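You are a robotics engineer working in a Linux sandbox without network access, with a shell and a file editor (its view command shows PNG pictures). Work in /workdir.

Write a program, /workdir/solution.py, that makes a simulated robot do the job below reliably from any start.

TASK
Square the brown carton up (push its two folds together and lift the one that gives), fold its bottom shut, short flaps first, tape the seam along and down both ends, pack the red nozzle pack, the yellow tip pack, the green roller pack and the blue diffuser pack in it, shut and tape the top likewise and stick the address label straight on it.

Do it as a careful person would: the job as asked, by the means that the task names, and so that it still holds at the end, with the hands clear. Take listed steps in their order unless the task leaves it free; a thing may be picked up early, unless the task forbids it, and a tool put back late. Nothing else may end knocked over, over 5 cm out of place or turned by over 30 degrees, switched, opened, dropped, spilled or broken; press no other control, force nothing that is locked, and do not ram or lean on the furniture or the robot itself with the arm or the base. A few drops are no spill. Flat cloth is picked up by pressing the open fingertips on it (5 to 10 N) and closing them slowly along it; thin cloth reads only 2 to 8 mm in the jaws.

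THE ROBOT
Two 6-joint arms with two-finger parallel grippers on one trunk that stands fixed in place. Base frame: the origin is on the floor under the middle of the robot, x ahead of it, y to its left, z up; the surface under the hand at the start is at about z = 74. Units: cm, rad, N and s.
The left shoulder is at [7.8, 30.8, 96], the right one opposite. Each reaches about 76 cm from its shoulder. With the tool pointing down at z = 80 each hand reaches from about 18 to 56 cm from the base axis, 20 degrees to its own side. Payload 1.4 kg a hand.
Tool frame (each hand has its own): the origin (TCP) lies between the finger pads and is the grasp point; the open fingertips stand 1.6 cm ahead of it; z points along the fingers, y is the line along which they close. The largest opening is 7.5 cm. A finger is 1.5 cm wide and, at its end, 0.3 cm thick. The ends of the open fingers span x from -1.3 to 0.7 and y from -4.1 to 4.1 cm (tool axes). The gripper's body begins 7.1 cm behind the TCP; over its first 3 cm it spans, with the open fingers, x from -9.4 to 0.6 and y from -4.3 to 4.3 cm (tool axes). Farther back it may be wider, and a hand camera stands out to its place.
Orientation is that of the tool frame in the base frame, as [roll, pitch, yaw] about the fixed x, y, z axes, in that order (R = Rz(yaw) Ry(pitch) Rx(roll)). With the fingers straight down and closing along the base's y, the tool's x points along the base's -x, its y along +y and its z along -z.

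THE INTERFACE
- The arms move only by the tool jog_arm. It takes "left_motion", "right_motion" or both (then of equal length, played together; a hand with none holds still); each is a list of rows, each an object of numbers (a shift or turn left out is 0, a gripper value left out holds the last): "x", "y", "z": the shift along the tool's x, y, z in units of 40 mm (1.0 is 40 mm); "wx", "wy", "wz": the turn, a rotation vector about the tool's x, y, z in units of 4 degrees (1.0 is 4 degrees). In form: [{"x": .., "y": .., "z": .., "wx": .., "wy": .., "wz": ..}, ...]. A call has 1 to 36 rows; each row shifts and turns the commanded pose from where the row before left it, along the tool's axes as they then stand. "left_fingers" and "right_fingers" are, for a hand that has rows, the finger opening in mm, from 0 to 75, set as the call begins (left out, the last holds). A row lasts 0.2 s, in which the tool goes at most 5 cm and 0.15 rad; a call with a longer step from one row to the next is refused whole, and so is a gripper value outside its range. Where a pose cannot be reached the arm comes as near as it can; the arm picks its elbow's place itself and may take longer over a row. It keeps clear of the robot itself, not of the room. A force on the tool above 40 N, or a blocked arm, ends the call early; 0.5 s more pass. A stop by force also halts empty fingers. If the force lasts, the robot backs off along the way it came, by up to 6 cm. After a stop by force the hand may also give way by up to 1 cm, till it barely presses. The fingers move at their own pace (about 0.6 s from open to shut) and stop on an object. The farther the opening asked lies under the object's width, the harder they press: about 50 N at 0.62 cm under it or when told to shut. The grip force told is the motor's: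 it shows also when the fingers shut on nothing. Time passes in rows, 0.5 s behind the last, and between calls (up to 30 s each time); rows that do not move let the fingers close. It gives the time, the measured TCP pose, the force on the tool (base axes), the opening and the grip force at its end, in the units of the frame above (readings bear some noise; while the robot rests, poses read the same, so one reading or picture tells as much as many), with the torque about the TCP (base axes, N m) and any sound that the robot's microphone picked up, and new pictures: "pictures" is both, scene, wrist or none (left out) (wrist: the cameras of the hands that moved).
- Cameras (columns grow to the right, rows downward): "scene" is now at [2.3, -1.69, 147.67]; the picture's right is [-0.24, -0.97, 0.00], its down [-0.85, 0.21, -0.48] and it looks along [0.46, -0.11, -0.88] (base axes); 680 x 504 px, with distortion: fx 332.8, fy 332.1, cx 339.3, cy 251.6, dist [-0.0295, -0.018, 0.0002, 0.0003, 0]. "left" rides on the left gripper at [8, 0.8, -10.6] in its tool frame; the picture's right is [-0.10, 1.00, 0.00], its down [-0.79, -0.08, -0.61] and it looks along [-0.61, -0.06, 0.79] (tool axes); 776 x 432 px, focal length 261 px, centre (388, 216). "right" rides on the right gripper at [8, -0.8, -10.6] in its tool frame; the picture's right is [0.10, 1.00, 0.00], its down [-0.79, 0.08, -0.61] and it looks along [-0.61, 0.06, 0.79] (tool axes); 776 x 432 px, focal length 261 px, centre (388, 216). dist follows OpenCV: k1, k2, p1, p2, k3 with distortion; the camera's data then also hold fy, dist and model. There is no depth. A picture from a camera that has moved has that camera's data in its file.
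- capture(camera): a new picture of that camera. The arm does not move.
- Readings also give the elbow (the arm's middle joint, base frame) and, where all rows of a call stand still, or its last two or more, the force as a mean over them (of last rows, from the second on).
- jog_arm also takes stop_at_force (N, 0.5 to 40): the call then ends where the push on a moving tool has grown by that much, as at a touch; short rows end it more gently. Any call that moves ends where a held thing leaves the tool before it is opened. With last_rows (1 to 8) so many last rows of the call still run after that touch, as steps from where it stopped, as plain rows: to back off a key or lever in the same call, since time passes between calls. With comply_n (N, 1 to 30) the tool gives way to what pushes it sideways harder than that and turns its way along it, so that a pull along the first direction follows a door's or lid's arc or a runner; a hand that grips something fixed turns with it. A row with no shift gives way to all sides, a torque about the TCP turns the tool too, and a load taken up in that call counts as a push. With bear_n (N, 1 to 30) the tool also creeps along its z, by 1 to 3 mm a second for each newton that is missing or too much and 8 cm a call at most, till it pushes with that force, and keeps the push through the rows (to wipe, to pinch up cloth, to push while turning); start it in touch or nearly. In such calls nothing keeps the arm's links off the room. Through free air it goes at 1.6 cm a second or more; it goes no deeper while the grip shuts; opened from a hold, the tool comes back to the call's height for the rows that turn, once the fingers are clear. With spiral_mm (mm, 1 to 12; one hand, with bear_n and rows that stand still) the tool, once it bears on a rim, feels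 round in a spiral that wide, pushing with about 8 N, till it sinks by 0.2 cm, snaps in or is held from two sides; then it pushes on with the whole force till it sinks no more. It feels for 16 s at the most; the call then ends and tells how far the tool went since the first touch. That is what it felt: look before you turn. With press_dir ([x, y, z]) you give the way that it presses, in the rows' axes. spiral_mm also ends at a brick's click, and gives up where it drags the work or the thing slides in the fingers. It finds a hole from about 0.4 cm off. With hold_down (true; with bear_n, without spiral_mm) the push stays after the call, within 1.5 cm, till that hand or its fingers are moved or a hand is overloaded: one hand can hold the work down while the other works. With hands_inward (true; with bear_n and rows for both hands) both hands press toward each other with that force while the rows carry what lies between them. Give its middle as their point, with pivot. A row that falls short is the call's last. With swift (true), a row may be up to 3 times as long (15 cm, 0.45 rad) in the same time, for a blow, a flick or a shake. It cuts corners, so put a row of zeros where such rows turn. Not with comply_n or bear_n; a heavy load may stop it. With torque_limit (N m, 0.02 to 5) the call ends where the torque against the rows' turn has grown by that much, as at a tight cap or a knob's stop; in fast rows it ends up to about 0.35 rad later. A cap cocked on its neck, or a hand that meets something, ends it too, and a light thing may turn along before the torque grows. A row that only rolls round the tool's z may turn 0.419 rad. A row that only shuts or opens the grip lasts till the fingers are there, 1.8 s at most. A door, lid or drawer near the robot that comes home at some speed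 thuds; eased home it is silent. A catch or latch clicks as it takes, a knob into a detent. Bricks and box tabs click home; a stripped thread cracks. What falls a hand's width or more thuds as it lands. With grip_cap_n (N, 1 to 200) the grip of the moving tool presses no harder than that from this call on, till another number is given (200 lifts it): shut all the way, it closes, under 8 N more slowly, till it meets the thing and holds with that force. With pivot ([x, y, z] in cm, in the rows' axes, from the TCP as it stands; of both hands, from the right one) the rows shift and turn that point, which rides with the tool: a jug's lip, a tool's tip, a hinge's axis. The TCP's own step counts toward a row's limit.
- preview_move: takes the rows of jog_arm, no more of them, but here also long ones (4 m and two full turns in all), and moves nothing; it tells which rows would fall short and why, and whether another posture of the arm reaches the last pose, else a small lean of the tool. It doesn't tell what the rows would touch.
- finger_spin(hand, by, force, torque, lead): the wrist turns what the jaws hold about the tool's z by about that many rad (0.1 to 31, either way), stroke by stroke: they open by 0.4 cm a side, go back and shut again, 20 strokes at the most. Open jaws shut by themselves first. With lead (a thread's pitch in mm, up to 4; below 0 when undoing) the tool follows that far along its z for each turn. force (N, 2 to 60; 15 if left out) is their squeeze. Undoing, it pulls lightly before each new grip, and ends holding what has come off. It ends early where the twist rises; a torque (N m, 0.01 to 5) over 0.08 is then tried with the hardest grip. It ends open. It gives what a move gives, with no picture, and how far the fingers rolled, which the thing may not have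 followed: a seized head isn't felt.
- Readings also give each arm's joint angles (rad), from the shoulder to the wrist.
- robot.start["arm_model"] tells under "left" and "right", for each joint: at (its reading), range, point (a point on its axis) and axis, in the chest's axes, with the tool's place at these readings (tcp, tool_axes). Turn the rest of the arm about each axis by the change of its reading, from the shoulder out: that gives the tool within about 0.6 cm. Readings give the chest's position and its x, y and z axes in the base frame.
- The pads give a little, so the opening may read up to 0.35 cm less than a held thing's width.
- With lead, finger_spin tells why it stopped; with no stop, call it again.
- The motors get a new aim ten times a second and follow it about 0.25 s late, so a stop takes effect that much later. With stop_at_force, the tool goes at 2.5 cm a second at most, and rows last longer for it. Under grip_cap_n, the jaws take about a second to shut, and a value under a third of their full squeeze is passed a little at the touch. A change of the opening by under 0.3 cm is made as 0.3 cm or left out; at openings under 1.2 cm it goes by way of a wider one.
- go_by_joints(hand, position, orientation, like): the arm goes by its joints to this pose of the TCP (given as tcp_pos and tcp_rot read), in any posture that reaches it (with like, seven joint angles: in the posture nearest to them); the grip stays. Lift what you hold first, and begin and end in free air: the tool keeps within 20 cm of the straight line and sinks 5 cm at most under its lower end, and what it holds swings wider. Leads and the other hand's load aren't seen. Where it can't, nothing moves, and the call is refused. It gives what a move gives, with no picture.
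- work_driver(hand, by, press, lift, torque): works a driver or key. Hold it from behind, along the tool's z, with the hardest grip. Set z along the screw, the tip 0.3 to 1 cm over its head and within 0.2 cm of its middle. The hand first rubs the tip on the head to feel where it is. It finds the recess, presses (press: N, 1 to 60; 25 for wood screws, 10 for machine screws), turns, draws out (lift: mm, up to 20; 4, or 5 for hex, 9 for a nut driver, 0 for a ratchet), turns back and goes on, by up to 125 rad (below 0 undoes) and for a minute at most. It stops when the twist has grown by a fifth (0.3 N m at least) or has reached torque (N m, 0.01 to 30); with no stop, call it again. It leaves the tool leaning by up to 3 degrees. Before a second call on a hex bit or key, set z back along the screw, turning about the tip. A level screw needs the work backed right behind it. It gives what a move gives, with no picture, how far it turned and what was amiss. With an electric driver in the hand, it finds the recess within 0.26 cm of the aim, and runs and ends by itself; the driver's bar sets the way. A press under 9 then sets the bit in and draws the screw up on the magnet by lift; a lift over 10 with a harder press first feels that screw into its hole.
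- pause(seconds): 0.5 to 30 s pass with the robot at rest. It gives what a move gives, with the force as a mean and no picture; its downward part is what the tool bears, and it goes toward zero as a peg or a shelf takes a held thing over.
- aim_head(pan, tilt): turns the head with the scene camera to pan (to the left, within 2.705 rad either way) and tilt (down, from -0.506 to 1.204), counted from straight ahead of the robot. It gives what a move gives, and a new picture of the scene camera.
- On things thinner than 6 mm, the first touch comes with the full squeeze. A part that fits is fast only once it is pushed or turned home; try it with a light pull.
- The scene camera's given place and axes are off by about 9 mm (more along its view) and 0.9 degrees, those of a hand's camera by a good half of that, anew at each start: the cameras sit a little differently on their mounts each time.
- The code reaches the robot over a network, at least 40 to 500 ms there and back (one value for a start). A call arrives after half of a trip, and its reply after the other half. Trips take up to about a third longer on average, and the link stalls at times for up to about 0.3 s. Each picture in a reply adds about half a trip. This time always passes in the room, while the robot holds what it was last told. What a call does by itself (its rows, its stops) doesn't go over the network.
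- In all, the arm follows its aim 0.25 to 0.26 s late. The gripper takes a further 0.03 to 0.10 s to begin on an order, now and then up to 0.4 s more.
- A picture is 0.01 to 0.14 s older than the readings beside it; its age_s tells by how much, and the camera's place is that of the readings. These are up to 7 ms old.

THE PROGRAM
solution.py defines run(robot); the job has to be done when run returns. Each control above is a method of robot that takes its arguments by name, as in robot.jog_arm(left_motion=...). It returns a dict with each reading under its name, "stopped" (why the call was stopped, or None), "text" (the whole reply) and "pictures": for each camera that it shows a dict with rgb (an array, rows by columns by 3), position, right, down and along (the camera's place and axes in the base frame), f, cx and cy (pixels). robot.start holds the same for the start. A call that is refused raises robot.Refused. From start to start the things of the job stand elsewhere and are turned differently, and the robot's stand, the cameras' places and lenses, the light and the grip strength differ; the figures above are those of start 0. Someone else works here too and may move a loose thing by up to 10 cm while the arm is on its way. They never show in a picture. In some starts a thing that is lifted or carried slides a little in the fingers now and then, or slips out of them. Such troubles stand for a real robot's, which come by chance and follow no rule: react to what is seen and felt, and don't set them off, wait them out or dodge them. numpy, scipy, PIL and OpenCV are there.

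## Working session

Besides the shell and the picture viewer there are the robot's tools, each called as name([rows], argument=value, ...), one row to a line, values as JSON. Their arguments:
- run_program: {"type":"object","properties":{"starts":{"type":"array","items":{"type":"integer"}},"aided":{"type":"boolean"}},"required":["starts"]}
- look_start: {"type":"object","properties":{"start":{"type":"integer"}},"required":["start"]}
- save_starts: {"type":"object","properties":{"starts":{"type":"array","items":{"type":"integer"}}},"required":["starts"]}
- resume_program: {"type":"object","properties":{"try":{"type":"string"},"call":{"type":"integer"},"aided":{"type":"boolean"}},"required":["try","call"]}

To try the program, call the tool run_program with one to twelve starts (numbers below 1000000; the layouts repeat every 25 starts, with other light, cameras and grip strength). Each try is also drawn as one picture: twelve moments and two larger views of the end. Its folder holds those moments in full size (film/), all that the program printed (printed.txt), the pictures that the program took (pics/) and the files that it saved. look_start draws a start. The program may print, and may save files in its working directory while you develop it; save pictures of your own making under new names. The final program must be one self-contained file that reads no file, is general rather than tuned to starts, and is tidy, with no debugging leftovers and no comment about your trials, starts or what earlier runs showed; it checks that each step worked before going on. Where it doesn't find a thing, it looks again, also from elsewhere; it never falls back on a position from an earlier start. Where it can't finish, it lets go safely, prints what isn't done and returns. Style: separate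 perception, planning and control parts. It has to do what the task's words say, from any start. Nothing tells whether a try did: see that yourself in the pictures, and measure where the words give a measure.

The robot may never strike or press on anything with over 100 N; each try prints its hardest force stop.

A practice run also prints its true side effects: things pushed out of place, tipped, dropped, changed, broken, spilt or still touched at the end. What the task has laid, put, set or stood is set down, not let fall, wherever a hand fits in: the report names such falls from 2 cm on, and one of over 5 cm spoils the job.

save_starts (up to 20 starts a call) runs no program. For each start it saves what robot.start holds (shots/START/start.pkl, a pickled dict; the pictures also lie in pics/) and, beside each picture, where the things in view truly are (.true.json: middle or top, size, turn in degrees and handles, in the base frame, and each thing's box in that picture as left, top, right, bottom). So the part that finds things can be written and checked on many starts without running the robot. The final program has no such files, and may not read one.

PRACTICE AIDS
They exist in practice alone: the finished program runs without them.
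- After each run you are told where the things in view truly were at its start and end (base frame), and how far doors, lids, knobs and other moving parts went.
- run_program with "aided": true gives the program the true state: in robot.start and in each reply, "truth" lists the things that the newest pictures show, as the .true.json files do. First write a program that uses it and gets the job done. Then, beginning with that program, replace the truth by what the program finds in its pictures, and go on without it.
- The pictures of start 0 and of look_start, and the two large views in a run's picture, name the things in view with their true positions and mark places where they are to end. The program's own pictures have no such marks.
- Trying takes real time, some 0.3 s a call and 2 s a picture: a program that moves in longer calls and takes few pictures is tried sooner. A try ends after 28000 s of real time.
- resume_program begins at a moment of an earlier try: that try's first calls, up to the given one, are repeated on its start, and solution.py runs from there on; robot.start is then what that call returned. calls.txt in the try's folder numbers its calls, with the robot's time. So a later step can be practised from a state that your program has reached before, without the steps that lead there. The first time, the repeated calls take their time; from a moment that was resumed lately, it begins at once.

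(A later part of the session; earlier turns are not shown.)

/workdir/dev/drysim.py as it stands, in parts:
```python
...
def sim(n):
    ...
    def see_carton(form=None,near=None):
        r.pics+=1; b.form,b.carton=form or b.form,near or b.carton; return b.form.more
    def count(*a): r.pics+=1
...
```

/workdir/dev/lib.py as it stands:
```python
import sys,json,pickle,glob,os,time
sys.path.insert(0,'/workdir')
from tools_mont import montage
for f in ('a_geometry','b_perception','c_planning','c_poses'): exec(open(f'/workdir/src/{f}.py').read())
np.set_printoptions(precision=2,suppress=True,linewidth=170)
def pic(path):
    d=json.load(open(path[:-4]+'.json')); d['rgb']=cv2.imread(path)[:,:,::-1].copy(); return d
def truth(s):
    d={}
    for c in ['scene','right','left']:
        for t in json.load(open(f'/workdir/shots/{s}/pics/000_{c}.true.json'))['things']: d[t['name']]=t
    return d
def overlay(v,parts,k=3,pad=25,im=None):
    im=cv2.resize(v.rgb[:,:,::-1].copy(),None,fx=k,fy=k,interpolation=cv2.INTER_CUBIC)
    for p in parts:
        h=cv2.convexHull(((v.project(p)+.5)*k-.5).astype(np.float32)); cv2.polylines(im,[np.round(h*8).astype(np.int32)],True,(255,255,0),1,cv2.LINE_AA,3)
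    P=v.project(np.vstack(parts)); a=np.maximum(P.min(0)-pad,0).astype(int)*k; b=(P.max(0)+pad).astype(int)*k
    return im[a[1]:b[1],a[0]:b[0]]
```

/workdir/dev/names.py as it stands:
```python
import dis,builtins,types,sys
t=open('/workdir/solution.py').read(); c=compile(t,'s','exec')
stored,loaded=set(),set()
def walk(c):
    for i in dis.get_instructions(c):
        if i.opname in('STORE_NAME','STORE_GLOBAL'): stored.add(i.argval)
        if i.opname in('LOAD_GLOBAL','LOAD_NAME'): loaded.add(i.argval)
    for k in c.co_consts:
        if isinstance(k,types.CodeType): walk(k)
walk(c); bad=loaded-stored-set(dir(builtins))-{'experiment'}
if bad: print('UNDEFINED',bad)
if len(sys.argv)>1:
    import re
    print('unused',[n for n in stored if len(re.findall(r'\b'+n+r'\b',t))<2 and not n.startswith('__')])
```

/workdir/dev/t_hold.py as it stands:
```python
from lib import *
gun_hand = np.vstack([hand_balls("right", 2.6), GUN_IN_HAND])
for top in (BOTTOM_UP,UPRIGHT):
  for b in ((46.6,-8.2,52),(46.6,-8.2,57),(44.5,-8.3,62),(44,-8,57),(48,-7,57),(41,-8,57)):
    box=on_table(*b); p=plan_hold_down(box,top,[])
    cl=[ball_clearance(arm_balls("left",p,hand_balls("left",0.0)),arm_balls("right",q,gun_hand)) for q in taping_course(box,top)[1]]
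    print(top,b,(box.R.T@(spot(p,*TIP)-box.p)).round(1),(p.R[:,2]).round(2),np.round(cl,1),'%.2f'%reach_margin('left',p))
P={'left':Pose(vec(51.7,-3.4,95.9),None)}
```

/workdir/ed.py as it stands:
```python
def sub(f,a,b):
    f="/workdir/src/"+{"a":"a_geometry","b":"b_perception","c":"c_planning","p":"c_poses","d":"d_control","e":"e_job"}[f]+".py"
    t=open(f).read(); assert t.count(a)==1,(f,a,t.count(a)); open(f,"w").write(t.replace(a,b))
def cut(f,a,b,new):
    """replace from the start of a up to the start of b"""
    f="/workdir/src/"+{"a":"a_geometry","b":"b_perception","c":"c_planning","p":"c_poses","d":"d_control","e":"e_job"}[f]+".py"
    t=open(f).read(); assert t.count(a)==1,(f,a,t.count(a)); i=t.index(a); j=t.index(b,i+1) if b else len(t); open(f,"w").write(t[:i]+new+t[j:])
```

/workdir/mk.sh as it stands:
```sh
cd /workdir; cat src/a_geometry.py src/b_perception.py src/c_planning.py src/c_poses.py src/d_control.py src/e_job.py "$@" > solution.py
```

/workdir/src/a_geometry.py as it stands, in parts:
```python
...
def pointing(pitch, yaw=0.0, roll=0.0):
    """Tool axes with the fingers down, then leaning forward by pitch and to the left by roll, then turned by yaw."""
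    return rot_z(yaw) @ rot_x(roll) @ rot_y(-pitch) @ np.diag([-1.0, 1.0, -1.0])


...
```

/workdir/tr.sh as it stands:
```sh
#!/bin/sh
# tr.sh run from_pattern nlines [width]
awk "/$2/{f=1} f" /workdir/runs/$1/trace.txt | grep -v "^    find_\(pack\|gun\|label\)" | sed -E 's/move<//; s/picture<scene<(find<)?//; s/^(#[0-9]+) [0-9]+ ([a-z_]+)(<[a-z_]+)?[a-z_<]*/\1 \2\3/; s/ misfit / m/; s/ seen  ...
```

```bash
cd /workdir; cat > /tmp/e1.py <<'EOF'
from ed import sub,cut
sub('p','''pointing(pitch, azimuth)) for along in (-3, -1, 1)
                    for pitch in (30, 40, 50) for azimuth in range(-115, -30, 15)], rate)''','''pointing(pitch, azimuth, roll)) for along in (-4.5, -3, -1)
                    for pitch in (30, 40, 50) for azimuth in range(-115, -30, 15) for roll in (0, -15, 15)], rate)''')
EOF
PYTHONPATH=/workdir python3 /tmp/e1.py; ./mk.sh; cd dev; time python3 t_hold.py; python3 drysim.py 0 7 | cut -c1-400
```

```text
17.85 (46.6, -8.2, 52) [ 3.8 -4.5 17.8] [ 0.11 -0.78 -0.62] [3.4 3.2 3.4 3.  3.3] 0.18
17.85 (46.6, -8.2, 57) [ 3.8 -4.5 17.8] [ 0.11 -0.78 -0.62] [4.  5.5 6.3 3.5 5.2] 0.20
17.85 (44.5, -8.3, 62) [ 3.8 -4.5 17.8] [ 0.11 -0.78 -0.62] [4.4 8.  9.9 4.  7.5] 0.37
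17.85 (44, -8, 57) [ 3.8 -4.5 17.8] [ 0.11 -0.78 -0.62] [4.4 6.5 6.9 3.5 6.2] 0.39
17.85 (48, -7, 57) [ 3.8 -3.  17.8] [ 0.11 -0.78 -0.62] [2.7 4.7 5.5 2.6 4.9] 0.25
17.85 (41, -8, 57) [ 3.8 -4.5 17.8] [-0.1  -0.78 -0.62] [6.5 7.7 7.9 5.5 7.2] 0.25
10.45 (46.6, -8.2, 52) [ 3.8 -4.5 10.5] [ 0.11 -0.78 -0.62] [3.7 3.4 5.1 2.8 4.1] 0.34
10.45 (46.6, -8.2, 57) [ 3.8 -4.5 10.5] [ 0.11 -0.78 -0.62] [3.9 6.2 7.5 3.2 6.2] 0.36
10.45 (44.5, -8.3, 62) [ 3.8 -4.5 10.5] [-0.1  -0.78 -0.62] [ 6.2  8.9 10.3  5.5  8.7] 0.17
10.45 (44, -8, 57) [ 3.8 -4.5 10.5] [-0.1  -0.78 -0.62] [6.1 7.  7.7 5.1 7. ] 0.20
10.45 (48, -7, 57) [ 3.8 -4.5 10.5] [ 0.11 -0.78 -0.62] [3.8 5.2 6.2 3.2 5.4] 0.29
10.45 (41, -8, 57) [ 3.8 -4.5 10.5] [-0.1  -0.78 -0.62] [6.4 7.9 8.9 5.2 8.5] 0.43
real	0m1.501s
user	0m1.589s
sys	0m0.069s
Traceback (most recent call last):
  File "/workdir/dev/drysim.py", line 71, in <module>
    for n in (range(25) if len(sys.argv)<2 else map(int,sys.argv[1:])): sim(n)
                                                                        ~~~^^^
  File "/workdir/dev/drysim.py", line 68, in sim
    try: step()
         ~~~~^^
  File "<string>", line 745, in <lambda>
  File "<string>", line 412, in fold
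  File "/workdir/dev/drysim.py", line 66, in <lambda>
    job.attempt=lambda step,*a,tries=0: step(*a)
                                        ~~~~^^^^
  File "<string>", line 426, in fold_short_flaps
TypeError: '>' not supported between instances of 'tuple' and 'float'
```

```bash
cd /workdir; sed -i 's/b.form,b.carton=form or b.form,near or b.carton; return b.form.more/b.form,b.carton=form or b.form,near or b.carton; return np.array(b.form.more)/' dev/drysim.py; cd dev; python3 drysim.py 0 7 | cut -c1-600; cd ..; cat dev/wrap.py | head -120
```

```text
0 OK 1021s 353 calls 78 pics cpu 28 Ly(41,28,-90) Lr(51,28,90) Lb(64,30,0) Lg(61,20,-135) drag(45,-11,-3) carry[30. -6. 90.][ 0.6  -0.74 -0.31] shift(47,-8,58) tow(66,-68,14)(52,-55,34)(48,-12,-20) shift(43,-4,-3) roll roll shift(46,-6,37) shift(48,-8,-31) tow(52,-55,34)(64,-64,22)(48,-12,0) shift(48,-24,-46)
7 OK 959s 322 calls 71 pics cpu 16 Ly(41,30,90) Lb(51,30,0) Lr(64,30,0) drag(41,-9,-3) carry[26. -5. 90.][ 0.62 -0.68 -0.41] shift(46,-8,61) shift(41,-4,-4) roll roll shift(45,-7,39) shift(47,-9,-28)


# ---------------------------------------------------------------- development wrapper
import re, pickle, sys, base64, traceback, time as _time
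np.set_printoptions(precision=1, suppress=True, linewidth=200)
STOP_AFTER = None
RESUME = None
FORMS = {id(FLAT): ("FLAT",), id(LYING): ("LYING",)}
_KEEP = []
def _described(f):
    def g(*a):
        form = f(*a); _KEEP.append(form); FORMS[id(form)] = (f.__name__, a); return form
    return g
tube_form, standing_form, shut_form = _described(tube_form), _described(standing_form), _described(shut_form)
_trace = open("trace.txt", "w")
def note(*a):
    print(*a, file=_trace, flush=True)
def _chain():
    f, names = sys._getframe(2), []
    while f:
        n = f.f_code.co_name
        if n not in ("send", "<genexpr>", "<lambda>", "attempt", "run", "<module>", "call", "_attempt", "_w", "<listcomp>", "<dictcomp>") and "solution" in f.f_code.co_filename: names.append(n)
        f = f.f_back
    return "<".join(names[:4])
def _short(name):
    name = name.replace("brown carton", "C").replace("address ", "").replace("red tape ", "")
    if "flap" in name: w = name.split(); return w[1][0] + w[2][0].upper()
    if "left wall" in name: return "th"
    if "pack" in name: return name.split()[0]
    return name
class Proxy:
    def __init__(s, robot):
        s.robot, s.start, s.Refused, s.n, s.T, s.log, s.pics, s.shown, s.cpu = robot, robot.start, robot.Refused, 0, {}, [], 0, {}, _time.process_time()
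        s.arms = None; s.t = 0
    def __getattr__(s, name):
        def call(**k):
            cpu = _time.process_time() - s.cpu
            try: x = getattr(s.robot, name)(**k)
            except s.Refused as e:
                note("REFUSED", _chain(), e); raise
            s.cpu = _time.process_time()
            s.n += 1; s.t = x.get("time_s", s.t)
            line = "#%d %.0f %s%s" % (s.n, s.t, _chain(), " cpu%.0f" % cpu if cpu > 3 else "")
            if x.get("pictures"): s.pics += len(x["pictures"]); line += " PIC"
            for h in SIDES:
                if h + "_motion" in k:
                    line += " %s%s F%s g%.1f" % (h[0].upper(), np.array(x[h + "_tcp_pos"]), np.round(x[h + "_contact_force"]).astype(int), x[h + "_finger_gap"])
            if x.get("stopped"): line += " STOPPED " + str(x["stopped"])
            if "out of reach" in x.get("text", ""): line += " SHORT"
            if x.get("heard"): line += " HEARD " + str(x["heard"])
            for t in x.get("truth") or []:
                key = _short(t["name"]); s.T[key] = t
                if "wall" in key or "inside" in key: continue
                v = np.array([t["now"] / 3.0]) if "now" in t else np.r_[np.array(t.get("centre", t.get("top"))) * 3, t.get("yaw", 0) / 2, t.get("tilt", 0) / 2]
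                if key not in s.shown or np.abs(v - s.shown[key]).max() > 1:
                    s.shown[key] = v
                    line += " | %s=%s" % (key, "%.0f" % t["now"] if "now" in t else "%s,%.0f,t%.0f" % (np.array(t.get("centre", t.get("top"))), t.get("yaw", 0), t.get("tilt", 0)))
            note(re.sub(r"\[ +", "[", re.sub(r" +", " ", line)))
            s.log.append((s.n, name, _chain(), {k: v for k, v in x.items() if k != "pictures"}, s.arms and {h: tuple(a) for h, a in s.arms.aim.items()}))
            return x
        return call
def true_box(proxy):
    t = proxy.T["C"]; return np.array(t["centre"]), t["yaw"], t["tilt"]
def _frame(f): return "(%.1f,%.1f,%.0f)" % (f.p[0], f.p[1], yaw_of(f.R))
_expect = expect
def expect(c, t):
    if not c: note("TROUBLE", t, "@", sys._getframe(1).f_code.co_name, "<", sys._getframe(2).f_code.co_name)
    return _expect(c, t)
def _logged(name):
    f = globals()[name]
    def _w(*a, **k):
        r = f(*a, **k)
        note("   ", name, k.get("name", a[1] if len(a) > 1 and isinstance(a[1], str) else ""), "%s misfit %.2f seen %.2f" % (_frame(r.values) + str(r.values.size) if isinstance(r.values, Pack) else r.values, r.misfit, r.seen) if isinstance(r, Fit) else r)
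        return r
    globals()[name] = _w
for _n in ("find_carton", "find_flat_carton", "find_pack", "find_gun", "find_label", "find_pack_below", "find_roller", "taped_share", "find_stuck_label", "top_face", "find_roller_end", "shows_inside"):
    _logged(_n)
def _plain(x):
    if isinstance(x, Form): return ("@form", FORMS[id(x)])
    if isinstance(x, tuple) and hasattr(x, "_fields"): return ("@nt", type(x).__name__, [_plain(v) for v in x])
    if isinstance(x, np.ndarray): return ("@np", x.tolist(), x.shape)
    if isinstance(x, (list, tuple)): return ("@" + type(x).__name__, [_plain(v) for v in x])
    if isinstance(x, dict): return ("@dict", {k: _plain(v) for k, v in x.items()})
    if isinstance(x, np.generic): return x.item()
    return x
def _full(x):
    if not isinstance(x, tuple): return x
    if x[0] == "@form": return globals()[x[1][0]](*x[1][1]) if len(x[1]) > 1 else globals()[x[1][0]]
    if x[0] == "@nt": return globals()[x[1]](*[_full(v) for v in x[2]])
    if x[0] == "@np": return np.array(x[1], float).reshape(x[2])
    if x[0] == "@dict": return {k: _full(v) for k, v in x[1].items()}
    return {"@list": list, "@tuple": tuple}[x[0]](_full(v) for v in x[1])
def _state(job):
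    skip = ("arms", "eyes", "bench", "robot", "reply")
    return _plain({k: {a: b for a, b in vars(o).items() if a not in skip and not callable(b)} for k, o in (("job", job), ("arms", job.arms), ("eyes", job.eyes), ("bench", job.bench))})
def run(robot):
    proxy = Proxy(robot); job = Job(proxy); proxy.arms = job.arms
    steps, first, states = job.steps(), 0, {}
    if RESUME:
        first, proxy.n, state, reply = pickle.loads(base64.b64decode(RESUME))
        for k, o in (("job", job), ("arms", job.arms), ("eyes", job.eyes), ("bench", job.bench)): vars(o).update(_full(state)[k])
        job.arms.reply = reply
    result = "DONE"
    def keep(key, number):
        states[key] = (number, proxy.n, _state(job), {k: v for k, v in job.arms.reply.items() if k not in ("pictures", "truth")})
        pickle.dump(states, open("states.pkl", "wb"))
    attempt = job.attempt
    def _attempt(step, *a, **k):
        keep("c%d" % proxy.n, -1); note("--- attempt", step.__name__, "at call", proxy.n); return attempt(step, *a, **k)
    job.attempt = _attempt; steps = job.steps(); job.keep = lambda: (keep("c%d" % proxy.n, -1), note("--- kept at call", proxy.n))
    if "experiment" in globals(): steps, first = [("experiment", lambda: experiment(job, proxy))], 0
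    try:
        for number, (name, step) in list(enumerate(steps))[first:]:
            note("=== STEP", number, name, "at call", proxy.n)
            keep(number, number)
            if STOP_AFTER is not None and number > STOP_AFTER: result = "HALTED before " + name; break
            try: step()
            except Trouble as trouble:
                result = "FAILED %s: %s" % (name, trouble)
                with contextlib.suppress(Trouble): job.free_hands()
```

```bash
cd /workdir; ./mkdev.py - -
```

```text
(no output)
```

run_program(starts=[0,2,7,12,3,4], aided=true)

```text
start 0: the program ran to its end; ended at 940 s after 388 calls; force stops 0; side effects: none; picture: runs/104_start0/film.png
truly, at the start (base frame, cm): brown carton middle [43.6, -23.1, 74.2], turned -72.0 degrees; red nozzle pack middle [43.4, -3.7, 75.5], turned 99.0 degrees; brown carton inside top [39.4, -24.6, 81.8], turned -72.0 degrees; yellow tip pack middle [39.0, 8.3, 75.4], turned -92.0 degrees; green roller pack middle [61.9, 4.9, 75.6], turned 133.0 degrees; blue diffuser pack middle [54.4, 15.4, 75.5], turned 33.0 degrees; address label middle [73.7, -6.7, 81.5], turned -87.0 degrees; brown carton left bottom flap middle [34.4, -22.5, 74.8], turned to 0.0 degrees (shut 90.0, open 0.0); brown carton front bottom flap middle [35.2, -25.9, 74.2], turned to 0.0 degrees (shut 90.0, open 0.0); brown carton left wall middle [42.5, -19.8, 74.8], turned to 2.0 degrees (shut 90.0, open 0.0); brown carton back bottom flap middle [39.9, -40.2, 75.1], turned to 0.0 degrees (shut 90.0, open 0.0); brown carton left top flap middle [50.6, -17.1, 74.8], turned to 0.0 degrees (shut 90.0, open 0.0); brown carton front top flap middle [52.0, -20.4, 74.2], turned to 0.0 degrees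 (shut 90.0, open 0.0); brown carton back wall middle [48.3, -37.4, 75.1], turned to 178.0 degrees (shut 90.0, open 0.0); brown carton back top flap middle [56.7, -34.6, 75.1], turned to 0.0 degrees (shut 90.0, open 0.0)
truly, at the end (base frame, cm): brown carton middle [42.4, -12.4, 86.6], turned -35.0 degrees; red nozzle pack middle [51.0, 27.2, 75.5], turned 91.0 degrees; yellow tip pack middle [40.9, 27.2, 75.4], turned -89.0 degrees; green roller pack middle [61.3, 27.2, 75.6], turned 131.0 degrees; blue diffuser pack middle [54.4, 15.4, 75.5], turned 33.0 degrees; address label middle [73.7, -6.7, 81.5], turned -87.0 degrees; red tape gun middle [55.7, -54.8, 76.9], turned 39.0 degrees
truly, parts that move: brown carton left bottom flap turns from 90 (shut) to 0 (open) degrees: 0 at the start, 0 to 160.6 on the way, 97.6 at the end; brown carton front bottom flap turns from 90 (shut) to 0 (open) degrees: 0 at the start, -1.5 to 90.9 on the way, 53.6 at the end; brown carton left wall turns from 90 (shut) to 0 (open) degrees: 2 at the start, 2 to 135 on the way, 89.6 at the end; brown carton back bottom flap turns from 90 (shut) to 0 (open) degrees: 0 at the start, -18.2 to 35.8 on the way, 14.8 at the end; brown carton left top flap turns from 90 (shut) to 0 (open) degrees: 0 at the start, 0 to 0 on the way, 0 at the end; brown carton front top flap turns from 90 (shut) to 0 (open) degrees: 0 at the start, -1.8 to 8.2 on the way, 1.1 at the end; brown carton back wall turns from 90 (shut) to 0 (open) degrees: 178 at the start, 45 to 178 on the way, 90.4 at the end; brown carton back top flap turns from 90 (shut) to 0 (open) degrees: 0 at the start, -2.3 to 3.9 on the way, 0.9 at the end
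FAILED taping its bottom: the tape does not stick to the far end | 940 s, 388 calls, 74 pics | ['the tape does not stick to the far end @ tape_first_end < tape', 'the tape does not stick to the far end @ tape_first_end < tape', 'the tape does not stick to the far end @ tape_first_end < tape', 'the tape does not stick to the far end @ tape_first_end < tape']

start 2: the program ran to its end; ended at 1475 s after 631 calls; force stops 1, the hardest at 40 N; side effects: none; picture: runs/104_start2/film.png
truly, at the start (base frame, cm): brown carton middle [45.6, -16.2, 74.2], turned -69.0 degrees; red nozzle pack middle [37.4, 7.6, 75.5], turned -107.0 degrees; brown carton inside top [41.5, -17.8, 81.8], turned -69.0 degrees; yellow tip pack middle [46.6, 3.6, 75.4], turned 39.0 degrees; green roller pack middle [45.5, 16.4, 75.6], turned -167.0 degrees; blue diffuser pack middle [56.9, 10.3, 75.5], turned -8.0 degrees; address label middle [67.9, 3.1, 81.5], turned -77.0 degrees; brown carton left bottom flap middle [36.4, -16.0, 74.8], turned to 0.0 degrees (shut 90.0, open 0.0); brown carton front bottom flap middle [37.4, -19.4, 74.2], turned to 0.0 degrees (shut 90.0, open 0.0); brown carton left wall middle [44.3, -12.9, 74.8], turned to 2.0 degrees (shut 90.0, open 0.0); brown carton back bottom flap middle [42.8, -33.4, 75.1], turned to 0.0 degrees (shut 90.0, open 0.0); brown carton back wall middle [51.1, -30.1, 75.1], turned to 178.0 degrees (shut 90.0, open 0.0); brown carton left top flap middle [52.3, -9.8, 74.8], turned to 0.0 degrees (shut 90.0, open 0.0); brown carton front top flap middle [53.9, -13.0, 74.2], turned to 0.0 degrees (shut 90.0, open 0.0); brown carton back top flap middle [59.4, -26.9, 75.1], turned to 0.0 degrees (shut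 90.0, open 0.0)
truly, at the end (base frame, cm): brown carton middle [50.5, 13.2, 89.6], turned -9.0 degrees; red nozzle pack middle [41.1, 37.2, 75.5], turned -86.0 degrees; brown carton inside top [51.2, 17.7, 82.0], turned -9.0 degrees; yellow tip pack middle [47.5, 28.4, 75.4], turned -45.0 degrees; green roller pack middle [50.8, 38.3, 75.6], turned 93.0 degrees; blue diffuser pack middle [35.0, 28.5, 75.5], turned -43.0 degrees; address label middle [67.9, 3.1, 81.5], turned -77.0 degrees; brown carton left wall middle [39.8, 14.9, 81.9], turned to 87.4 degrees (shut 90.0, open 0.0); red tape gun middle [52.9, -61.4, 76.9], turned 15.0 degrees; brown carton front bottom flap middle [51.6, 20.5, 86.6], turned to 53.1 degrees (shut 90.0, open 0.0)
truly, parts that move: brown carton left bottom flap turns from 90 (shut) to 0 (open) degrees: 0 at the start, 0 to 159.7 on the way, 96 at the end; brown carton front bottom flap turns from 90 (shut) to 0 (open) degrees: 0 at the start, 0 to 90.8 on the way, 53.1 at the end; brown carton left wall turns from 90 (shut) to 0 (open) degrees: 2 at the start, 2 to 135 on the way, 87.4 at the end; brown carton back bottom flap turns from 90 (shut) to 0 (open) degrees: 0 at the start, -24 to 37.4 on the way, 33.9 at the end; brown carton back wall turns from 90 (shut) to 0 (open) degrees: 178 at the start, 45 to 178 on the way, 92.2 at the end; brown carton left top flap turns from 90 (shut) to 0 (open) degrees: 0 at the start, 0 to 0 on the way, -0 at the end; brown carton front top flap turns from 90 (shut) to 0 (open) degrees: 0 at the start, -4 to 9.9 on the way, 0.3 at the end; brown carton back top flap turns from 90 (shut) to 0 (open) degrees: 0 at the start, -9.7 to 8.3 on the way, 1.2 at the end
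FAILED taping its bottom: the tape does not stick to the far end | 1475 s, 631 calls, 147 pics | ['the long flaps do not stay down @ fold_long_flaps < attempt', 'the long flaps do not stay down @ fold_long_flaps < attempt', 'the long flaps do not stay down @ fold_long_flaps < attempt', 'the tape does not stick to the far end @ tape_first_end < tape', 'a move was stopped: stopped in row 6 (left hand): the force on the tool passed its limit at 40 N (the readings are from after the stop); the commanded pose is now the measured one @ send < <genexpr>', 'the tape does not stick to the far end @ tape_first_end < tape', 'a move was stopped: stopped in row 12 (left hand): the held thing left the tool; the commanded pose is now the measured one @ send < <genexpr>', 'the tape does not stick to the far end @ tape_first_end < tape']

start 7: the program ran to its end; ended at 1682 s after 684 calls; force stops 1, the hardest at 40 N; side effects: none; picture: runs/104_start7/film.png
truly, at the start (base frame, cm): brown carton middle [47.1, -26.2, 74.2], turned -11.0 degrees; red nozzle pack middle [39.2, -2.4, 75.5], turned -101.0 degrees; brown carton inside top [46.3, -30.6, 81.8], turned -11.0 degrees; yellow tip pack middle [36.7, 19.0, 75.4], turned 133.0 degrees; green roller pack middle [51.5, 20.7, 75.6], turned 102.0 degrees; blue diffuser pack middle [46.3, 9.3, 75.5], turned 16.0 degrees; address label middle [61.9, 1.8, 81.5], turned -108.0 degrees; brown carton left wall middle [43.6, -25.6, 74.8], turned to 2.0 degrees (shut 90.0, open 0.0); brown carton left top flap middle [45.2, -17.2, 74.8], turned to 0.0 degrees (shut 90.0, open 0.0); brown carton left bottom flap middle [42.1, -33.9, 74.8], turned to 0.0 degrees (shut 90.0, open 0.0); brown carton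 front top flap middle [48.7, -17.5, 74.2], turned to 0.0 degrees (shut 90.0, open 0.0); brown carton front bottom flap middle [45.5, -35.0, 74.2], turned to 0.0 degrees (shut 90.0, open 0.0); brown carton back wall middle [61.8, -29.0, 75.1], turned to 178.0 degrees (shut 90.0, open 0.0); brown carton back top flap middle [63.5, -20.2, 75.1], turned to 0.0 degrees (shut 90.0, open 0.0); brown carton back bottom flap middle [60.2, -37.7, 75.1], turned to 0.0 degrees (shut 90.0, open 0.0); brown carton right top flap middle [66.8, -21.3, 74.4], turned to -0.0 degrees (shut 90.0, open 0.0)
truly, at the end (base frame, cm): brown carton middle [48.1, -0.3, 79.2], turned -29.0 degrees; blue diffuser pack middle [46.0, -3.2, 76.0], turned -26.0 degrees; address label middle [61.9, 1.9, 81.5], turned -108.0 degrees; red tape gun middle [44.8, -60.9, 76.9], turned 22.0 degrees
truly, parts that move: brown carton left wall turns from 90 (shut) to 0 (open) degrees: 2 at the start, 2 to 135 on the way, 88.6 at the end; brown carton left top flap turns from 90 (shut) to 0 (open) degrees: 0 at the start, 0 to 159.8 on the way, 94.2 at the end; brown carton left bottom flap turns from 90 (shut) to 0 (open) degrees: 0 at the start, 0 to 159.8 on the way, 89.7 at the end; brown carton front top flap turns from 90 (shut) to 0 (open) degrees: 0 at the start, -13.1 to 90.5 on the way, 90.5 at the end; brown carton front bottom flap turns from 90 (shut) to 0 (open) degrees: 0 at the start, -0.1 to 90.5 on the way, 90 at the end; brown carton back wall turns from 90 (shut) to 0 (open) degrees: 178 at the start, 45 to 178 on the way, 91.4 at the end; brown carton back top flap turns from 90 (shut) to 0 (open) degrees: 0 at the start, -24.3 to 90.4 on the way, 90 at the end; brown carton back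 bottom flap turns from 90 (shut) to 0 (open) degrees: 0 at the start, -17.4 to 90.4 on the way, 90 at the end
FAILED taping its top: the tape does not cover the seam and the ends | 1682 s, 684 calls, 134 pics | ['the green pack has moved @ see_pack_below < take_pack', 'the tape does not cover the seam and the ends @ tape < attempt', 'the tape does not cover the seam and the ends @ tape < attempt', 'a move was stopped: stopped in row 1 (left hand): the force on the tool passed its limit at 40 N (the readings are from after the stop); the commanded pose is now the measured one @ send < <genexpr>', 'the tape does not cover the seam and the ends @ tape < attempt']

start 12: the program ran to its end; ended at 782 s after 318 calls; force stops 0; side effects: none; picture: runs/104_start12/film.png
truly, at the start (base frame, cm): brown carton middle [51.0, -14.9, 74.2], turned -57.0 degrees; red nozzle pack middle [40.6, 9.5, 75.5], turned -18.0 degrees; brown carton inside top [47.2, -17.3, 81.8], turned -57.0 degrees; yellow tip pack middle [44.2, 27.4, 75.4], turned 108.0 degrees; green roller pack middle [53.9, 24.8, 75.6], turned 6.0 degrees; blue diffuser pack middle [53.6, 9.7, 75.5], turned 81.0 degrees; address label middle [74.3, 3.9, 81.5], turned -77.0 degrees; brown carton left bottom flap middle [42.0, -16.5, 74.8], turned to 0.0 degrees (shut 90.0, open 0.0); brown carton front bottom flap middle [43.5, -19.7, 74.2], turned to 0.0 degrees (shut 90.0, open 0.0); brown carton left wall middle [49.1, -12.0, 74.8], turned to 2.0 degrees (shut 90.0, open 0.0); brown carton left top flap middle [56.3, -7.4, 74.8], turned to 0.0 degrees (shut 90.0, open 0.0); brown carton front top flap middle [58.5, -10.1, 74.2], turned to 0.0 degrees (shut 90.0, open 0.0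); brown carton back bottom flap middle [51.6, -32.3, 75.1], turned to 0.0 degrees (shut 90.0, open 0.0); brown carton back wall middle [59.1, -27.6, 75.1], turned to 178.0 degrees (shut 90.0, open 0.0); brown carton back top flap middle [66.6, -22.8, 75.1], turned to 0.0 degrees (shut 90.0, open 0.0)
truly, at the end (base frame, cm): brown carton middle [44.0, -11.3, 86.6], turned -31.0 degrees; red nozzle pack middle [63.5, 32.7, 75.5], turned -5.0 degrees; brown carton inside top [47.9, -4.8, 91.1], turned -31.0 degrees; yellow tip pack middle [44.2, 27.4, 75.4], turned 108.0 degrees; green roller pack middle [53.9, 24.8, 75.6], turned 6.0 degrees; blue diffuser pack middle [62.7, 20.0, 75.5], turned 176.0 degrees; address label middle [74.3, 3.9, 81.5], turned -77.0 degrees; red tape gun middle [47.8, -55.7, 76.9], turned 43.0 degrees
truly, parts that move: brown carton left bottom flap turns from 90 (shut) to 0 (open) degrees: 0 at the start, 0 to 159.6 on the way, 91.6 at the end; brown carton front bottom flap turns from 90 (shut) to 0 (open) degrees: 0 at the start, 0 to 90.4 on the way, 90.3 at the end; brown carton left wall turns from 90 (shut) to 0 (open) degrees: 2 at the start, 2 to 135 on the way, 87.6 at the end; brown carton left top flap turns from 90 (shut) to 0 (open) degrees: 0 at the start, 0 to 0 on the way, -0 at the end; brown carton front top flap turns from 90 (shut) to 0 (open) degrees: 0 at the start, -1.7 to 2.8 on the way, 0.2 at the end; brown carton back bottom flap turns from 90 (shut) to 0 (open) degrees: 0 at the start, -10.8 to 90.5 on the way, 90.5 at the end; brown carton back wall turns from 90 (shut) to 0 (open) degrees: 178 at the start, 45 to 178 on the way, 92.4 at the end; brown carton back top flap turns from 90 (shut) to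 0 (open) degrees: 0 at the start, -1 to 2.7 on the way, 1.4 at the end
FAILED taping its bottom: a move was stopped: stopped in row 3 (right hand): the arm was blocked; the commanded pose is now the measured one | 782 s, 318 calls, 71 pics | ['a move was stopped: stopped in row 26 (left hand): the arm was blocked (hand on something outside); the commanded pose is now the measured one @ send < <genexpr>', 'a move was stopped: stopped in row 4 (left hand): the arm was blocked (hand on something outside); the commanded pose is now the measured one @ send < <genexpr>', 'a move was stopped: stopped in row 5 (right hand): the arm was blocked; the commanded pose is now the measured one @ send < <genexpr>', 'a move was stopped: stopped in row 4 (left hand): the arm was blocked (hand on something outside); the commanded pose is now the measured one @ send < <genexpr>', 'a move was stopped: stopped in row 3 (right hand): the arm was blocked; the commanded pose is now the measured one @ send < <genexpr>']

start 3: the program ran to its end; ended at 2029 s after 798 calls; force stops 0; side effects: none; picture: runs/104_start3/film.png
truly, at the start (base frame, cm): brown carton middle [38.7, -19.5, 74.2], turned -80.0 degrees; red nozzle pack middle [55.0, -3.6, 75.5], turned 16.0 degrees; brown carton inside top [34.3, -20.3, 81.8], turned -80.0 degrees; yellow tip pack middle [34.5, -1.4, 75.4], turned 147.0 degrees; green roller pack middle [42.4, -2.2, 75.6], turned 8.0 degrees; blue diffuser pack middle [45.7, 17.2, 75.5], turned 76.0 degrees; address label middle [66.6, 5.0, 81.5], turned -67.0 degrees; brown carton left wall middle [38.0, -16.0, 74.8], turned to 2.0 degrees (shut 90.0, open 0.0); brown carton left bottom flap middle [29.7, -17.6, 74.8], turned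 to 0.0 degrees (shut 90.0, open 0.0); brown carton front bottom flap middle [29.9, -21.1, 74.2], turned to 0.0 degrees (shut 90.0, open 0.0); brown carton left top flap middle [46.4, -14.5, 74.8], turned to 0.0 degrees (shut 90.0, open 0.0); brown carton front top flap middle [47.4, -17.9, 74.2], turned to 0.0 degrees (shut 90.0, open 0.0); brown carton back wall middle [41.4, -34.2, 75.1], turned to 178.0 degrees (shut 90.0, open 0.0); brown carton back bottom flap middle [32.6, -35.8, 75.1], turned to 0.0 degrees (shut 90.0, open 0.0); brown carton back top flap middle [50.1, -32.6, 75.1], turned to 0.0 degrees (shut 90.0, open 0.0)
truly, at the end (base frame, cm): brown carton middle [48.4, -0.4, 79.2], turned -27.0 degrees; blue diffuser pack middle [47.0, -3.2, 76.0], turned -27.0 degrees; address label middle [66.6, 5.0, 81.5], turned -67.0 degrees; red tape gun middle [44.3, -53.7, 76.9], turned 54.0 degrees
truly, parts that move: brown carton left wall turns from 90 (shut) to 0 (open) degrees: 2 at the start, 2 to 135 on the way, 88.5 at the end; brown carton left bottom flap turns from 90 (shut) to 0 (open) degrees: 0 at the start, 0 to 162.7 on the way, 89.7 at the end; brown carton front bottom flap turns from 90 (shut) to 0 (open) degrees: 0 at the start, -1.8 to 90.4 on the way, 90 at the end; brown carton left top flap turns from 90 (shut) to 0 (open) degrees: 0 at the start, 0 to 160.1 on the way, 96.8 at the end; brown carton front top flap turns from 90 (shut) to 0 (open) degrees: 0 at the start, -16 to 90.6 on the way, 90.6 at the end; brown carton back wall turns from 90 (shut) to 0 (open) degrees: 178 at the start, 45 to 178 on the way, 91.5 at the end; brown carton back bottom flap turns from 90 (shut) to 0 (open) degrees: 0 at the start, -17.1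 to 90.6 on the way, 90 at the end; brown carton back top flap turns from 90 (shut) to 0 (open) degrees: 0 at the start, -23.7 to 90.5 on the way, 90 at the end
FAILED taping its top: the tape does not cover the seam and the ends | 2028 s, 798 calls, 156 pics | ['the long flaps do not stay down @ fold_long_flaps < attempt', 'the tape does not cover the seam and the ends @ tape < attempt', 'the tape does not cover the seam and the ends @ tape < attempt', 'the tape does not cover the seam and the ends @ tape < attempt', 'the tape does not cover the seam and the ends @ tape < attempt']

start 4: the program ran to its end; ended at 307 s after 150 calls; force stops 0; side effects: none; picture: runs/104_start4/film.png
truly, at the start (base frame, cm): brown carton middle [41.4, -6.8, 74.2], turned -93.0 degrees; red nozzle pack middle [61.3, -0.6, 75.5], turned 33.0 degrees; brown carton inside top [36.9, -6.6, 81.8], turned -93.0 degrees; yellow tip pack middle [41.9, 13.9, 75.4], turned -52.0 degrees; green roller pack middle [30.9, 11.7, 75.6], turned 7.0 degrees; blue diffuser pack middle [47.0, 24.9, 75.5], turned -159.0 degrees; address label middle [59.0, 13.0, 81.5], turned -90.0 degrees; brown carton back bottom flap middle [31.8, -21.4, 75.1], turned to 0.0 degrees (shut 90.0, open 0.0); brown carton front bottom flap middle [32.5, -6.4, 74.2], turned to 0.0 degrees (shut 90.0, open 0.0); brown carton left bottom flap middle [33.1, -2.9, 74.8], turned to 0.0 degrees (shut 90.0, open 0.0); brown carton back wall middle [40.7, -21.8, 75.1], turned to 178.0 degrees (shut 90.0, open 0.0); brown carton left wall middle [41.6, -3.3, 74.8], turned to 2.0 degrees (shut 90.0, open 0.0); brown carton back top flap middle [49.6, -22.2, 75.1], turned to 0.0 degrees (shut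 90.0, open 0.0); brown carton front top flap middle [50.3, -7.2, 74.2], turned to 0.0 degrees (shut 90.0, open 0.0); brown carton left top flap middle [50.0, -3.7, 74.8], turned to 0.0 degrees (shut 90.0, open 0.0); label feeder middle [61.6, 13.0, 77.7], turned -90.0 degrees
truly, at the end (base frame, cm): brown carton middle [48.5, 6.4, 74.2], turned -114.0 degrees; red nozzle pack middle [35.7, 27.4, 75.5], turned 46.0 degrees; brown carton inside top [44.4, 8.2, 81.8], turned -114.0 degrees; yellow tip pack middle [50.5, 38.6, 75.4], turned -90.0 degrees; green roller pack middle [40.7, 38.5, 75.6], turned -1.0 degrees; blue diffuser pack middle [47.0, 24.9, 75.5], turned -159.0 degrees; address label middle [62.2, 19.0, 81.5], turned -112.0 degrees; red tape gun middle [43.9, -53.6, 76.9], turned 10.0 degrees
truly, parts that move: brown carton back bottom flap turns from 90 (shut) to 0 (open) degrees: 0 at the start, 0 to 0.3 on the way, 0.3 at the end; brown carton front bottom flap turns from 90 (shut) to 0 (open) degrees: 0 at the start, 0 to 0.1 on the way, 0.1 at the end; brown carton left bottom flap turns from 90 (shut) to 0 (open) degrees: 0 at the start, 0 to 0.1 on the way, 0.1 at the end; brown carton back wall turns from 90 (shut) to 0 (open) degrees: 178 at the start, 178 to 178 on the way, 178 at the end; brown carton left wall turns from 90 (shut) to 0 (open) degrees: 2 at the start, 2 to 2 on the way, 2 at the end; brown carton back top flap turns from 90 (shut) to 0 (open) degrees: 0 at the start, 0 to 0.3 on the way, 0.3 at the end; brown carton front top flap turns from 90 (shut) to 0 (open) degrees: 0 at the start, -0.2 to 0.1 on the way, -0 at the end; brown carton left top flap turns from 90 (shut) to 0 (open) degrees: 0 at the start, 0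 to 0.6 on the way, 0.4 at the end
FAILED standing it bottom up: the carton is not seen as it should be | 307 s, 150 calls, 51 pics | ['the red pack has moved @ see_pack_below < take_pack', 'the flap is not in the jaws @ carry_tube < roll_box', 'the carton is not seen as it should be @ see_carton < roll_box', 'the flap is not in the jaws @ carry_tube < roll_box', 'the carton is not seen as it should be @ see_carton < roll_box', 'the flap is not in the jaws @ carry_tube < roll_box', 'the carton is not seen as it should be @ see_carton < roll_box', 'the flap is not in the jaws @ carry_tube < roll_box', 'the carton is not seen as it should be @ see_carton < roll_box']
```

```bash
cd /workdir; ./tr.sh 104_start4 "STEP 1" 400 230 | grep -v "settle\|travel" | grep -n "TROUBLE\|find_carton\|flat_carton\|label\|C=\|STEP\|attempt" | head -60
```

```text
1:=== STEP 1 squaring the carton up at call 10
2:--- attempt square_up at call 10
18:TROUBLE the red pack has moved @ see_pack_below < take_pack
23:    find_carton  [41.5 -6.9 -2.2] m0.01 s0.97
32:    find_carton  [41.5 -6.9 -2.1] m0.01 s0.88
33:#52 drag<make_room L[40.5 -0.8 77. ] F[-5 5 13] R[39.1 -26.4 76.3] F[-6 -3 14] | C=[42.2 -7.1 74.2],-91,t0
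34:#53 drag<make_room L[43.1 -5.7 77.2] F[-1 4 8] R[34.5 -30. 76.3] F[2 3 6] | C=[43.4 -11.8 74.2],-108,t0
37:    find_carton  [ 43.5 -11.8 -17.1] m0.01 s0.90
39:    find_carton  [ 43.6 -11.9 -17.4] m0.01 s0.88
40:#59 drag<make_room L[44. -5.9 77. ] F[-3 4 14] R[36.1 -30.1 76.3] F[-6 -2 15] | C=[44.2 -12.1 74.2],-107,t0
41:#60 drag<make_room L[42.1 -4.9 77. ] F[2 -1 5] R[35.2 -29.4 76.3] F[2 -2 5] | C=[42.9 -11.3 74.2],-105,t0
44:    find_carton  [ 43.  -11.3 -14.3] m0.01 s0.89
46:    find_carton  [ 43.  -11.4 -14.6] m0.01 s0.97
48:#67 open_out<square_up L[45.1 -0.3 78.1] F[-3 1 1] R[36.1 -36.5 75.4] F[1 -4 0] g0.6 | C=[43.1 -10.1 74.2],-105,t0
49:#68 open_out<square_up L[44.3 -0.7 77.3] F[4 4 5] R[35.9 -35.2 78.5] F[-1 -8 0] g0.5 | C=[43.3 -9.4 75.1],-105,t5
50:#69 open_out<square_up L[43.8 -1.8 78. ] F[3 7 8] R[35.1 -33.7 82.4] F[-1 -11 -2] g0.5 | C=[43.1 -8.5 76.3],-107,t11
51:#70 bend_over<open_out L[46.6 4.5 79. ] F[-2 3 4] R[38.6 -18.1 80. ] F[-7 -13 1] g0.5 | C=[48.7 6.3 75.3],-113,t6 | label=[62.1 18.9 81.5],-111,t0 | label feeder=[64.5 17.9 77.7],-111,t0
52:#71 pause<bend_over | C=[48.6 6.8 75.4],-115,t6
53:#72 bend_over<open_out R[37.9 -29.5 91.5] F[0 0 -2] g0.6 | C=[48.6 6.5 74.2],-114,t0
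55:    find_carton  [ 43.2  -7.  -22.3 179.6] m0.01 s0.86
56:=== STEP 2 standing it bottom up at call 73
57:--- attempt stand_bottom_up at call 73
59:    find_carton  [ 43.2  -7.  -22.3 179.3] m0.01 s0.86
61:    find_carton  [ 43.1  -7.2 -23.  181.1] m0.01 s0.88
68:TROUBLE the flap is not in the jaws @ carry_tube < roll_box
71:    find_carton  [ 37.3  -3.3 -19.7  90.9  89.3  49.    9.8] m0.19 s0.90
73:    find_carton  [ 38.5  -2.4 -28.   83.5  83.   59.9  28.1] m0.21 s0.92
75:    find_carton  [ 37.7  -2.6 -16.1  88.   84.2  54.   11.1] m0.19 s0.90
76:TROUBLE the carton is not sas it should be @ see_carton < roll_box
81:    find_carton  [ 43.3  -7.2 -23.7 186.6] m0.01 s0.99
83:    find_carton  [ 43.3  -7.1 -23.7 186.7] m0.01 s0.99
85:    find_carton  [ 43.4  -7.1 -23.7 186.7] m0.01 s0.89
92:TROUBLE the flap is not in the jaws @ carry_tube < roll_box
95:    find_carton  [ 37.6  -3.1 -17.7  85.3  88.4  54.4  18.2] m0.19 s0.90
97:    find_carton  [ 38.7  -1.6 -27.6  88.7  88.4  60.5  44.5] m0.20 s0.92
99:    find_carton  [ 37.5  -2.7 -17.   89.5  88.4  53.1  13.1] m0.19 s0.89
100:TROUBLE the carton is not sas it should be @ see_carton < roll_box
105:    find_carton  [ 43.   -7.1 -22.7 180.5] m0.01 s0.98
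107:    find_carton  [ 43.4  -7.1 -23.7 187.2] m0.01 s0.99
109:    find_carton  [ 43.4  -7.1 -23.7 187.1] m0.01 s0.88
116:TROUBLE the flap is not in the jaws @ carry_tube < roll_box
119:    find_carton  [ 37.7  -3.2 -17.5  90.6  88.6  49.9  14.1] m0.19 s0.91
121:    find_carton  [ 38.4  -2.6 -28.2  93.1  82.9  62.5  31.5] m0.21 s0.92
123:    find_carton  [ 37.5  -2.6 -16.7  90.   88.8  51.   10.6] m0.19 s0.89
124:TROUBLE the carton is not sas it should be @ see_carton < roll_box
129:    find_carton  [ 43.3  -7.1 -23.6 186.8] m0.01 s0.99
131:    find_carton  [ 43.4  -7.1 -23.5 187.1] m0.01 s0.99
133:    find_carton  [ 43.4  -7.1 -23.7 187. ] m0.01 s0.88
140:TROUBLE the flap is not in the jaws @ carry_tube < roll_box
143:    find_carton  [ 37.7  -3.1 -17.3  90.1  86.7  51.1  13.6] m0.19 s0.91
145:    find_carton  [ 38.6  -1.9 -27.9  90.   86.1  61.8  37.9] m0.21 s0.92
147:    find_carton  [ 37.6  -2.5 -14.3 -19.9   0.1  40.1  -0. ] m0.14 s0.88
148:TROUBLE the carton is not sas it should be @ see_carton < roll_box
```

```bash
cd /workdir; ./tr.sh 104_start0 "attempt fold_long" 75 250 | grep -v "settle\|travel"
```

```text
--- attempt fold_long_flaps at call 96
#99 see_carton PIC
    find_carton  [42.9 -4.6 -1.8 91.7 93.6 -4.9 -1.2] m0.02 s0.96
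#100 squeeze_along<shift_box L[43.5 7.6 87.3] F[2 4 1] R[40.8 -16.1 87. ] F[2 -4 -4]
#101 squeeze_along<shift_box L[37.2 -0.9 87.4] F[-4 3 0] R[56.3 -14.9 86.6] F[-2 -1 0] | C=[42.9 -14.2 86.8],-34,t90 | th=90
#102 squeeze_along<shift_box L[34. 1.1 86.8] F[-1 1 -1] R[59.2 -16.4 86.7] F[-8 3 0]
#103 see_carton PIC
    find_carton  [47.3 -7.8 57.3 89.9 89.9 -5.4  0.7] m0.02 s0.96
#107 see_carton PIC
    find_carton  [47.3 -7.8 57.7 91.8 91.6 -6.  -3.1] m0.02 s0.94
#108 fold_flap<fold_long_flaps L[50.4 -2. 93.6] F[0 6 12] R[41.5 -16.5 89.7] F[-2 -2 1] g7.4 | C=[42.2 -15.2 86.6],-33,t90 | bB=36
#109 pause<fold_flap
#110 fold_flap<fold_long_flaps L[53.6 4.3 98.6] F[-4 2 -2] R[40.3 -18.7 89.9] F[0 1 1] g7.4 | C=[42. -17.2 86.6],-27,t90 | bB=20
#111 see_carton PIC
    find_carton  [ 45.8 -10.6  64.2  75.   90.2  87.3  -2.3] m0.03 s0.94
#113 see_carton PIC
    find_carton  [ 46.  -10.4  63.5  89.1  85.9  87.7  -1.7] m0.03 s0.93
#114 squeeze_along<shift_box L[49.8 -1. 86.8] F[0 10 -1] R[42.6 -19.6 87.6] F[-4 -7 1] g7.4 | C=[43.3 -15.7 87. ],-24,t91
#115 squeeze_along<shift_box L[51.9 1.5 86.8] F[0 6 -1] R[42.3 -16.1 87.7] F[-5 -6 2] g7.4 | C=[43.6 -12.4 87. ],-31,t91
#116 squeeze_along<shift_box L[53.3 2.6 87. ] F[-9 1 1] R[40.5 -17.4 86.9] F[1 0 0] g7.4 | C=[43.5 -12.4 86.6],-32,t90
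#117 see_carton PIC
    find_carton  [48.1 -5.8 58.7 67.1 84.9 87.8 -3.8] m0.03 s0.95
#120 see_carton PIC
    find_carton  [48.2 -5.9 59.1 90.2 85.7 84.2 -3. ] m0.03 s0.88
#121 fold_flap<fold_long_flaps L[52.2 3.2 89.9] F[-2 1 1] R[46.9 -9.2 93.8] F[3 -1 12] g7.4 | C=[44.2 -11.7 86.6],-30,t90 | fB=90
#122 pause<fold_flap
#123 fold_flap<fold_long_flaps L[53.7 5.5 90.1] F[-2 0 0] R[41.2 -17.4 99.3] F[3 2 2] g7.4 | fB=53
#124 see_carton PIC
    find_carton  [48.9 -4.9 60.5 67.4 72.1 86.2 54.4] m0.02 s0.87
#126 see_carton PIC
    find_carton  [48.8 -4.8 60.1 77.8 93.8 65.8 59.2] m0.04 s0.95
=== STEP 4 taping its bottom at call 126
--- attempt tape at call 126
#128 see_carton PIC
    find_carton  [48.8 -4.8 60.1 90.  89.  56.9 58.4] m0.04 s0.95
#129 squeeze_along<shift_box L[52.1 3. 86.8] F[4 4 1] R[45. -12.8 87.4] F[-4 -3 0]
#130 squeeze_along<shift_box L[51.4 0.4 86.9] F[1 6 0] R[42.9 -14.7 87.4] F[0 -5 0] | C=[42.6 -13.2 86.6],-35,t90
#131 squeeze_along<shift_box L[53.3 2.8 87. ] F[-3 0 0] R[40.7 -17.4 86.8] F[1 0 -1]
#132 see_carton PIC
    find_carton  [47.5 -6.8 55.4 64.4 85.1 86.8 58.4] m0.03 s0.96
#136 reach_for_gun<tow_gun PIC
#137 tow_gun<take_gun R[53.4 -73.4 77.5] F[0 0 1] g6.0
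#138 grip<tow_gun R[53.2 -73.2 77.3] F[1 0 1] g2.2 | gun=[66.3 -67.1 77.3],15,t8
#139 tow_gun<take_gun R[41.8 -65.3 77. ] F[-1 6 2] g2.2 | gun=[52.6 -55.1 77.4],35,t10
#141 tow_gun<take_gun R[41.6 -64.8 76.9] F[-1 4 1] g2.2
#142 grip<tow_gun R[41.6 -64.9 76.9] F[0 2 0] g5.0 | gun=[52.8 -55.3 76.9],35,t0
#143 tow_gun<take_gun R[41.5 -64.7 81.3] F[2 -4 -1] g5.0
#145 see_gun PIC
#148 reach_for_gun<take_gun PIC
#149 take_gun<tape R[48.9 -59.9 76.3] F[-6 6 1] g5.9
#150 grip<take_gun R[49. -60. 76.3] F[2 -2 0] g2.2
#151 take_gun<tape R[49.5 -60. 84.1] F[-3 2 -4] g2.2 | gun=[53. -55.1 84.6],35,t0
#152 see_carton PIC
    find_carton  [47.5 -6.8 55.5 89.9 91.3 49.2 58.1] m0.05 s0.95
#155 go<tape R[66. -18.5 110.4] F[-2 0 -5] g2.2
#156 tape PIC
```

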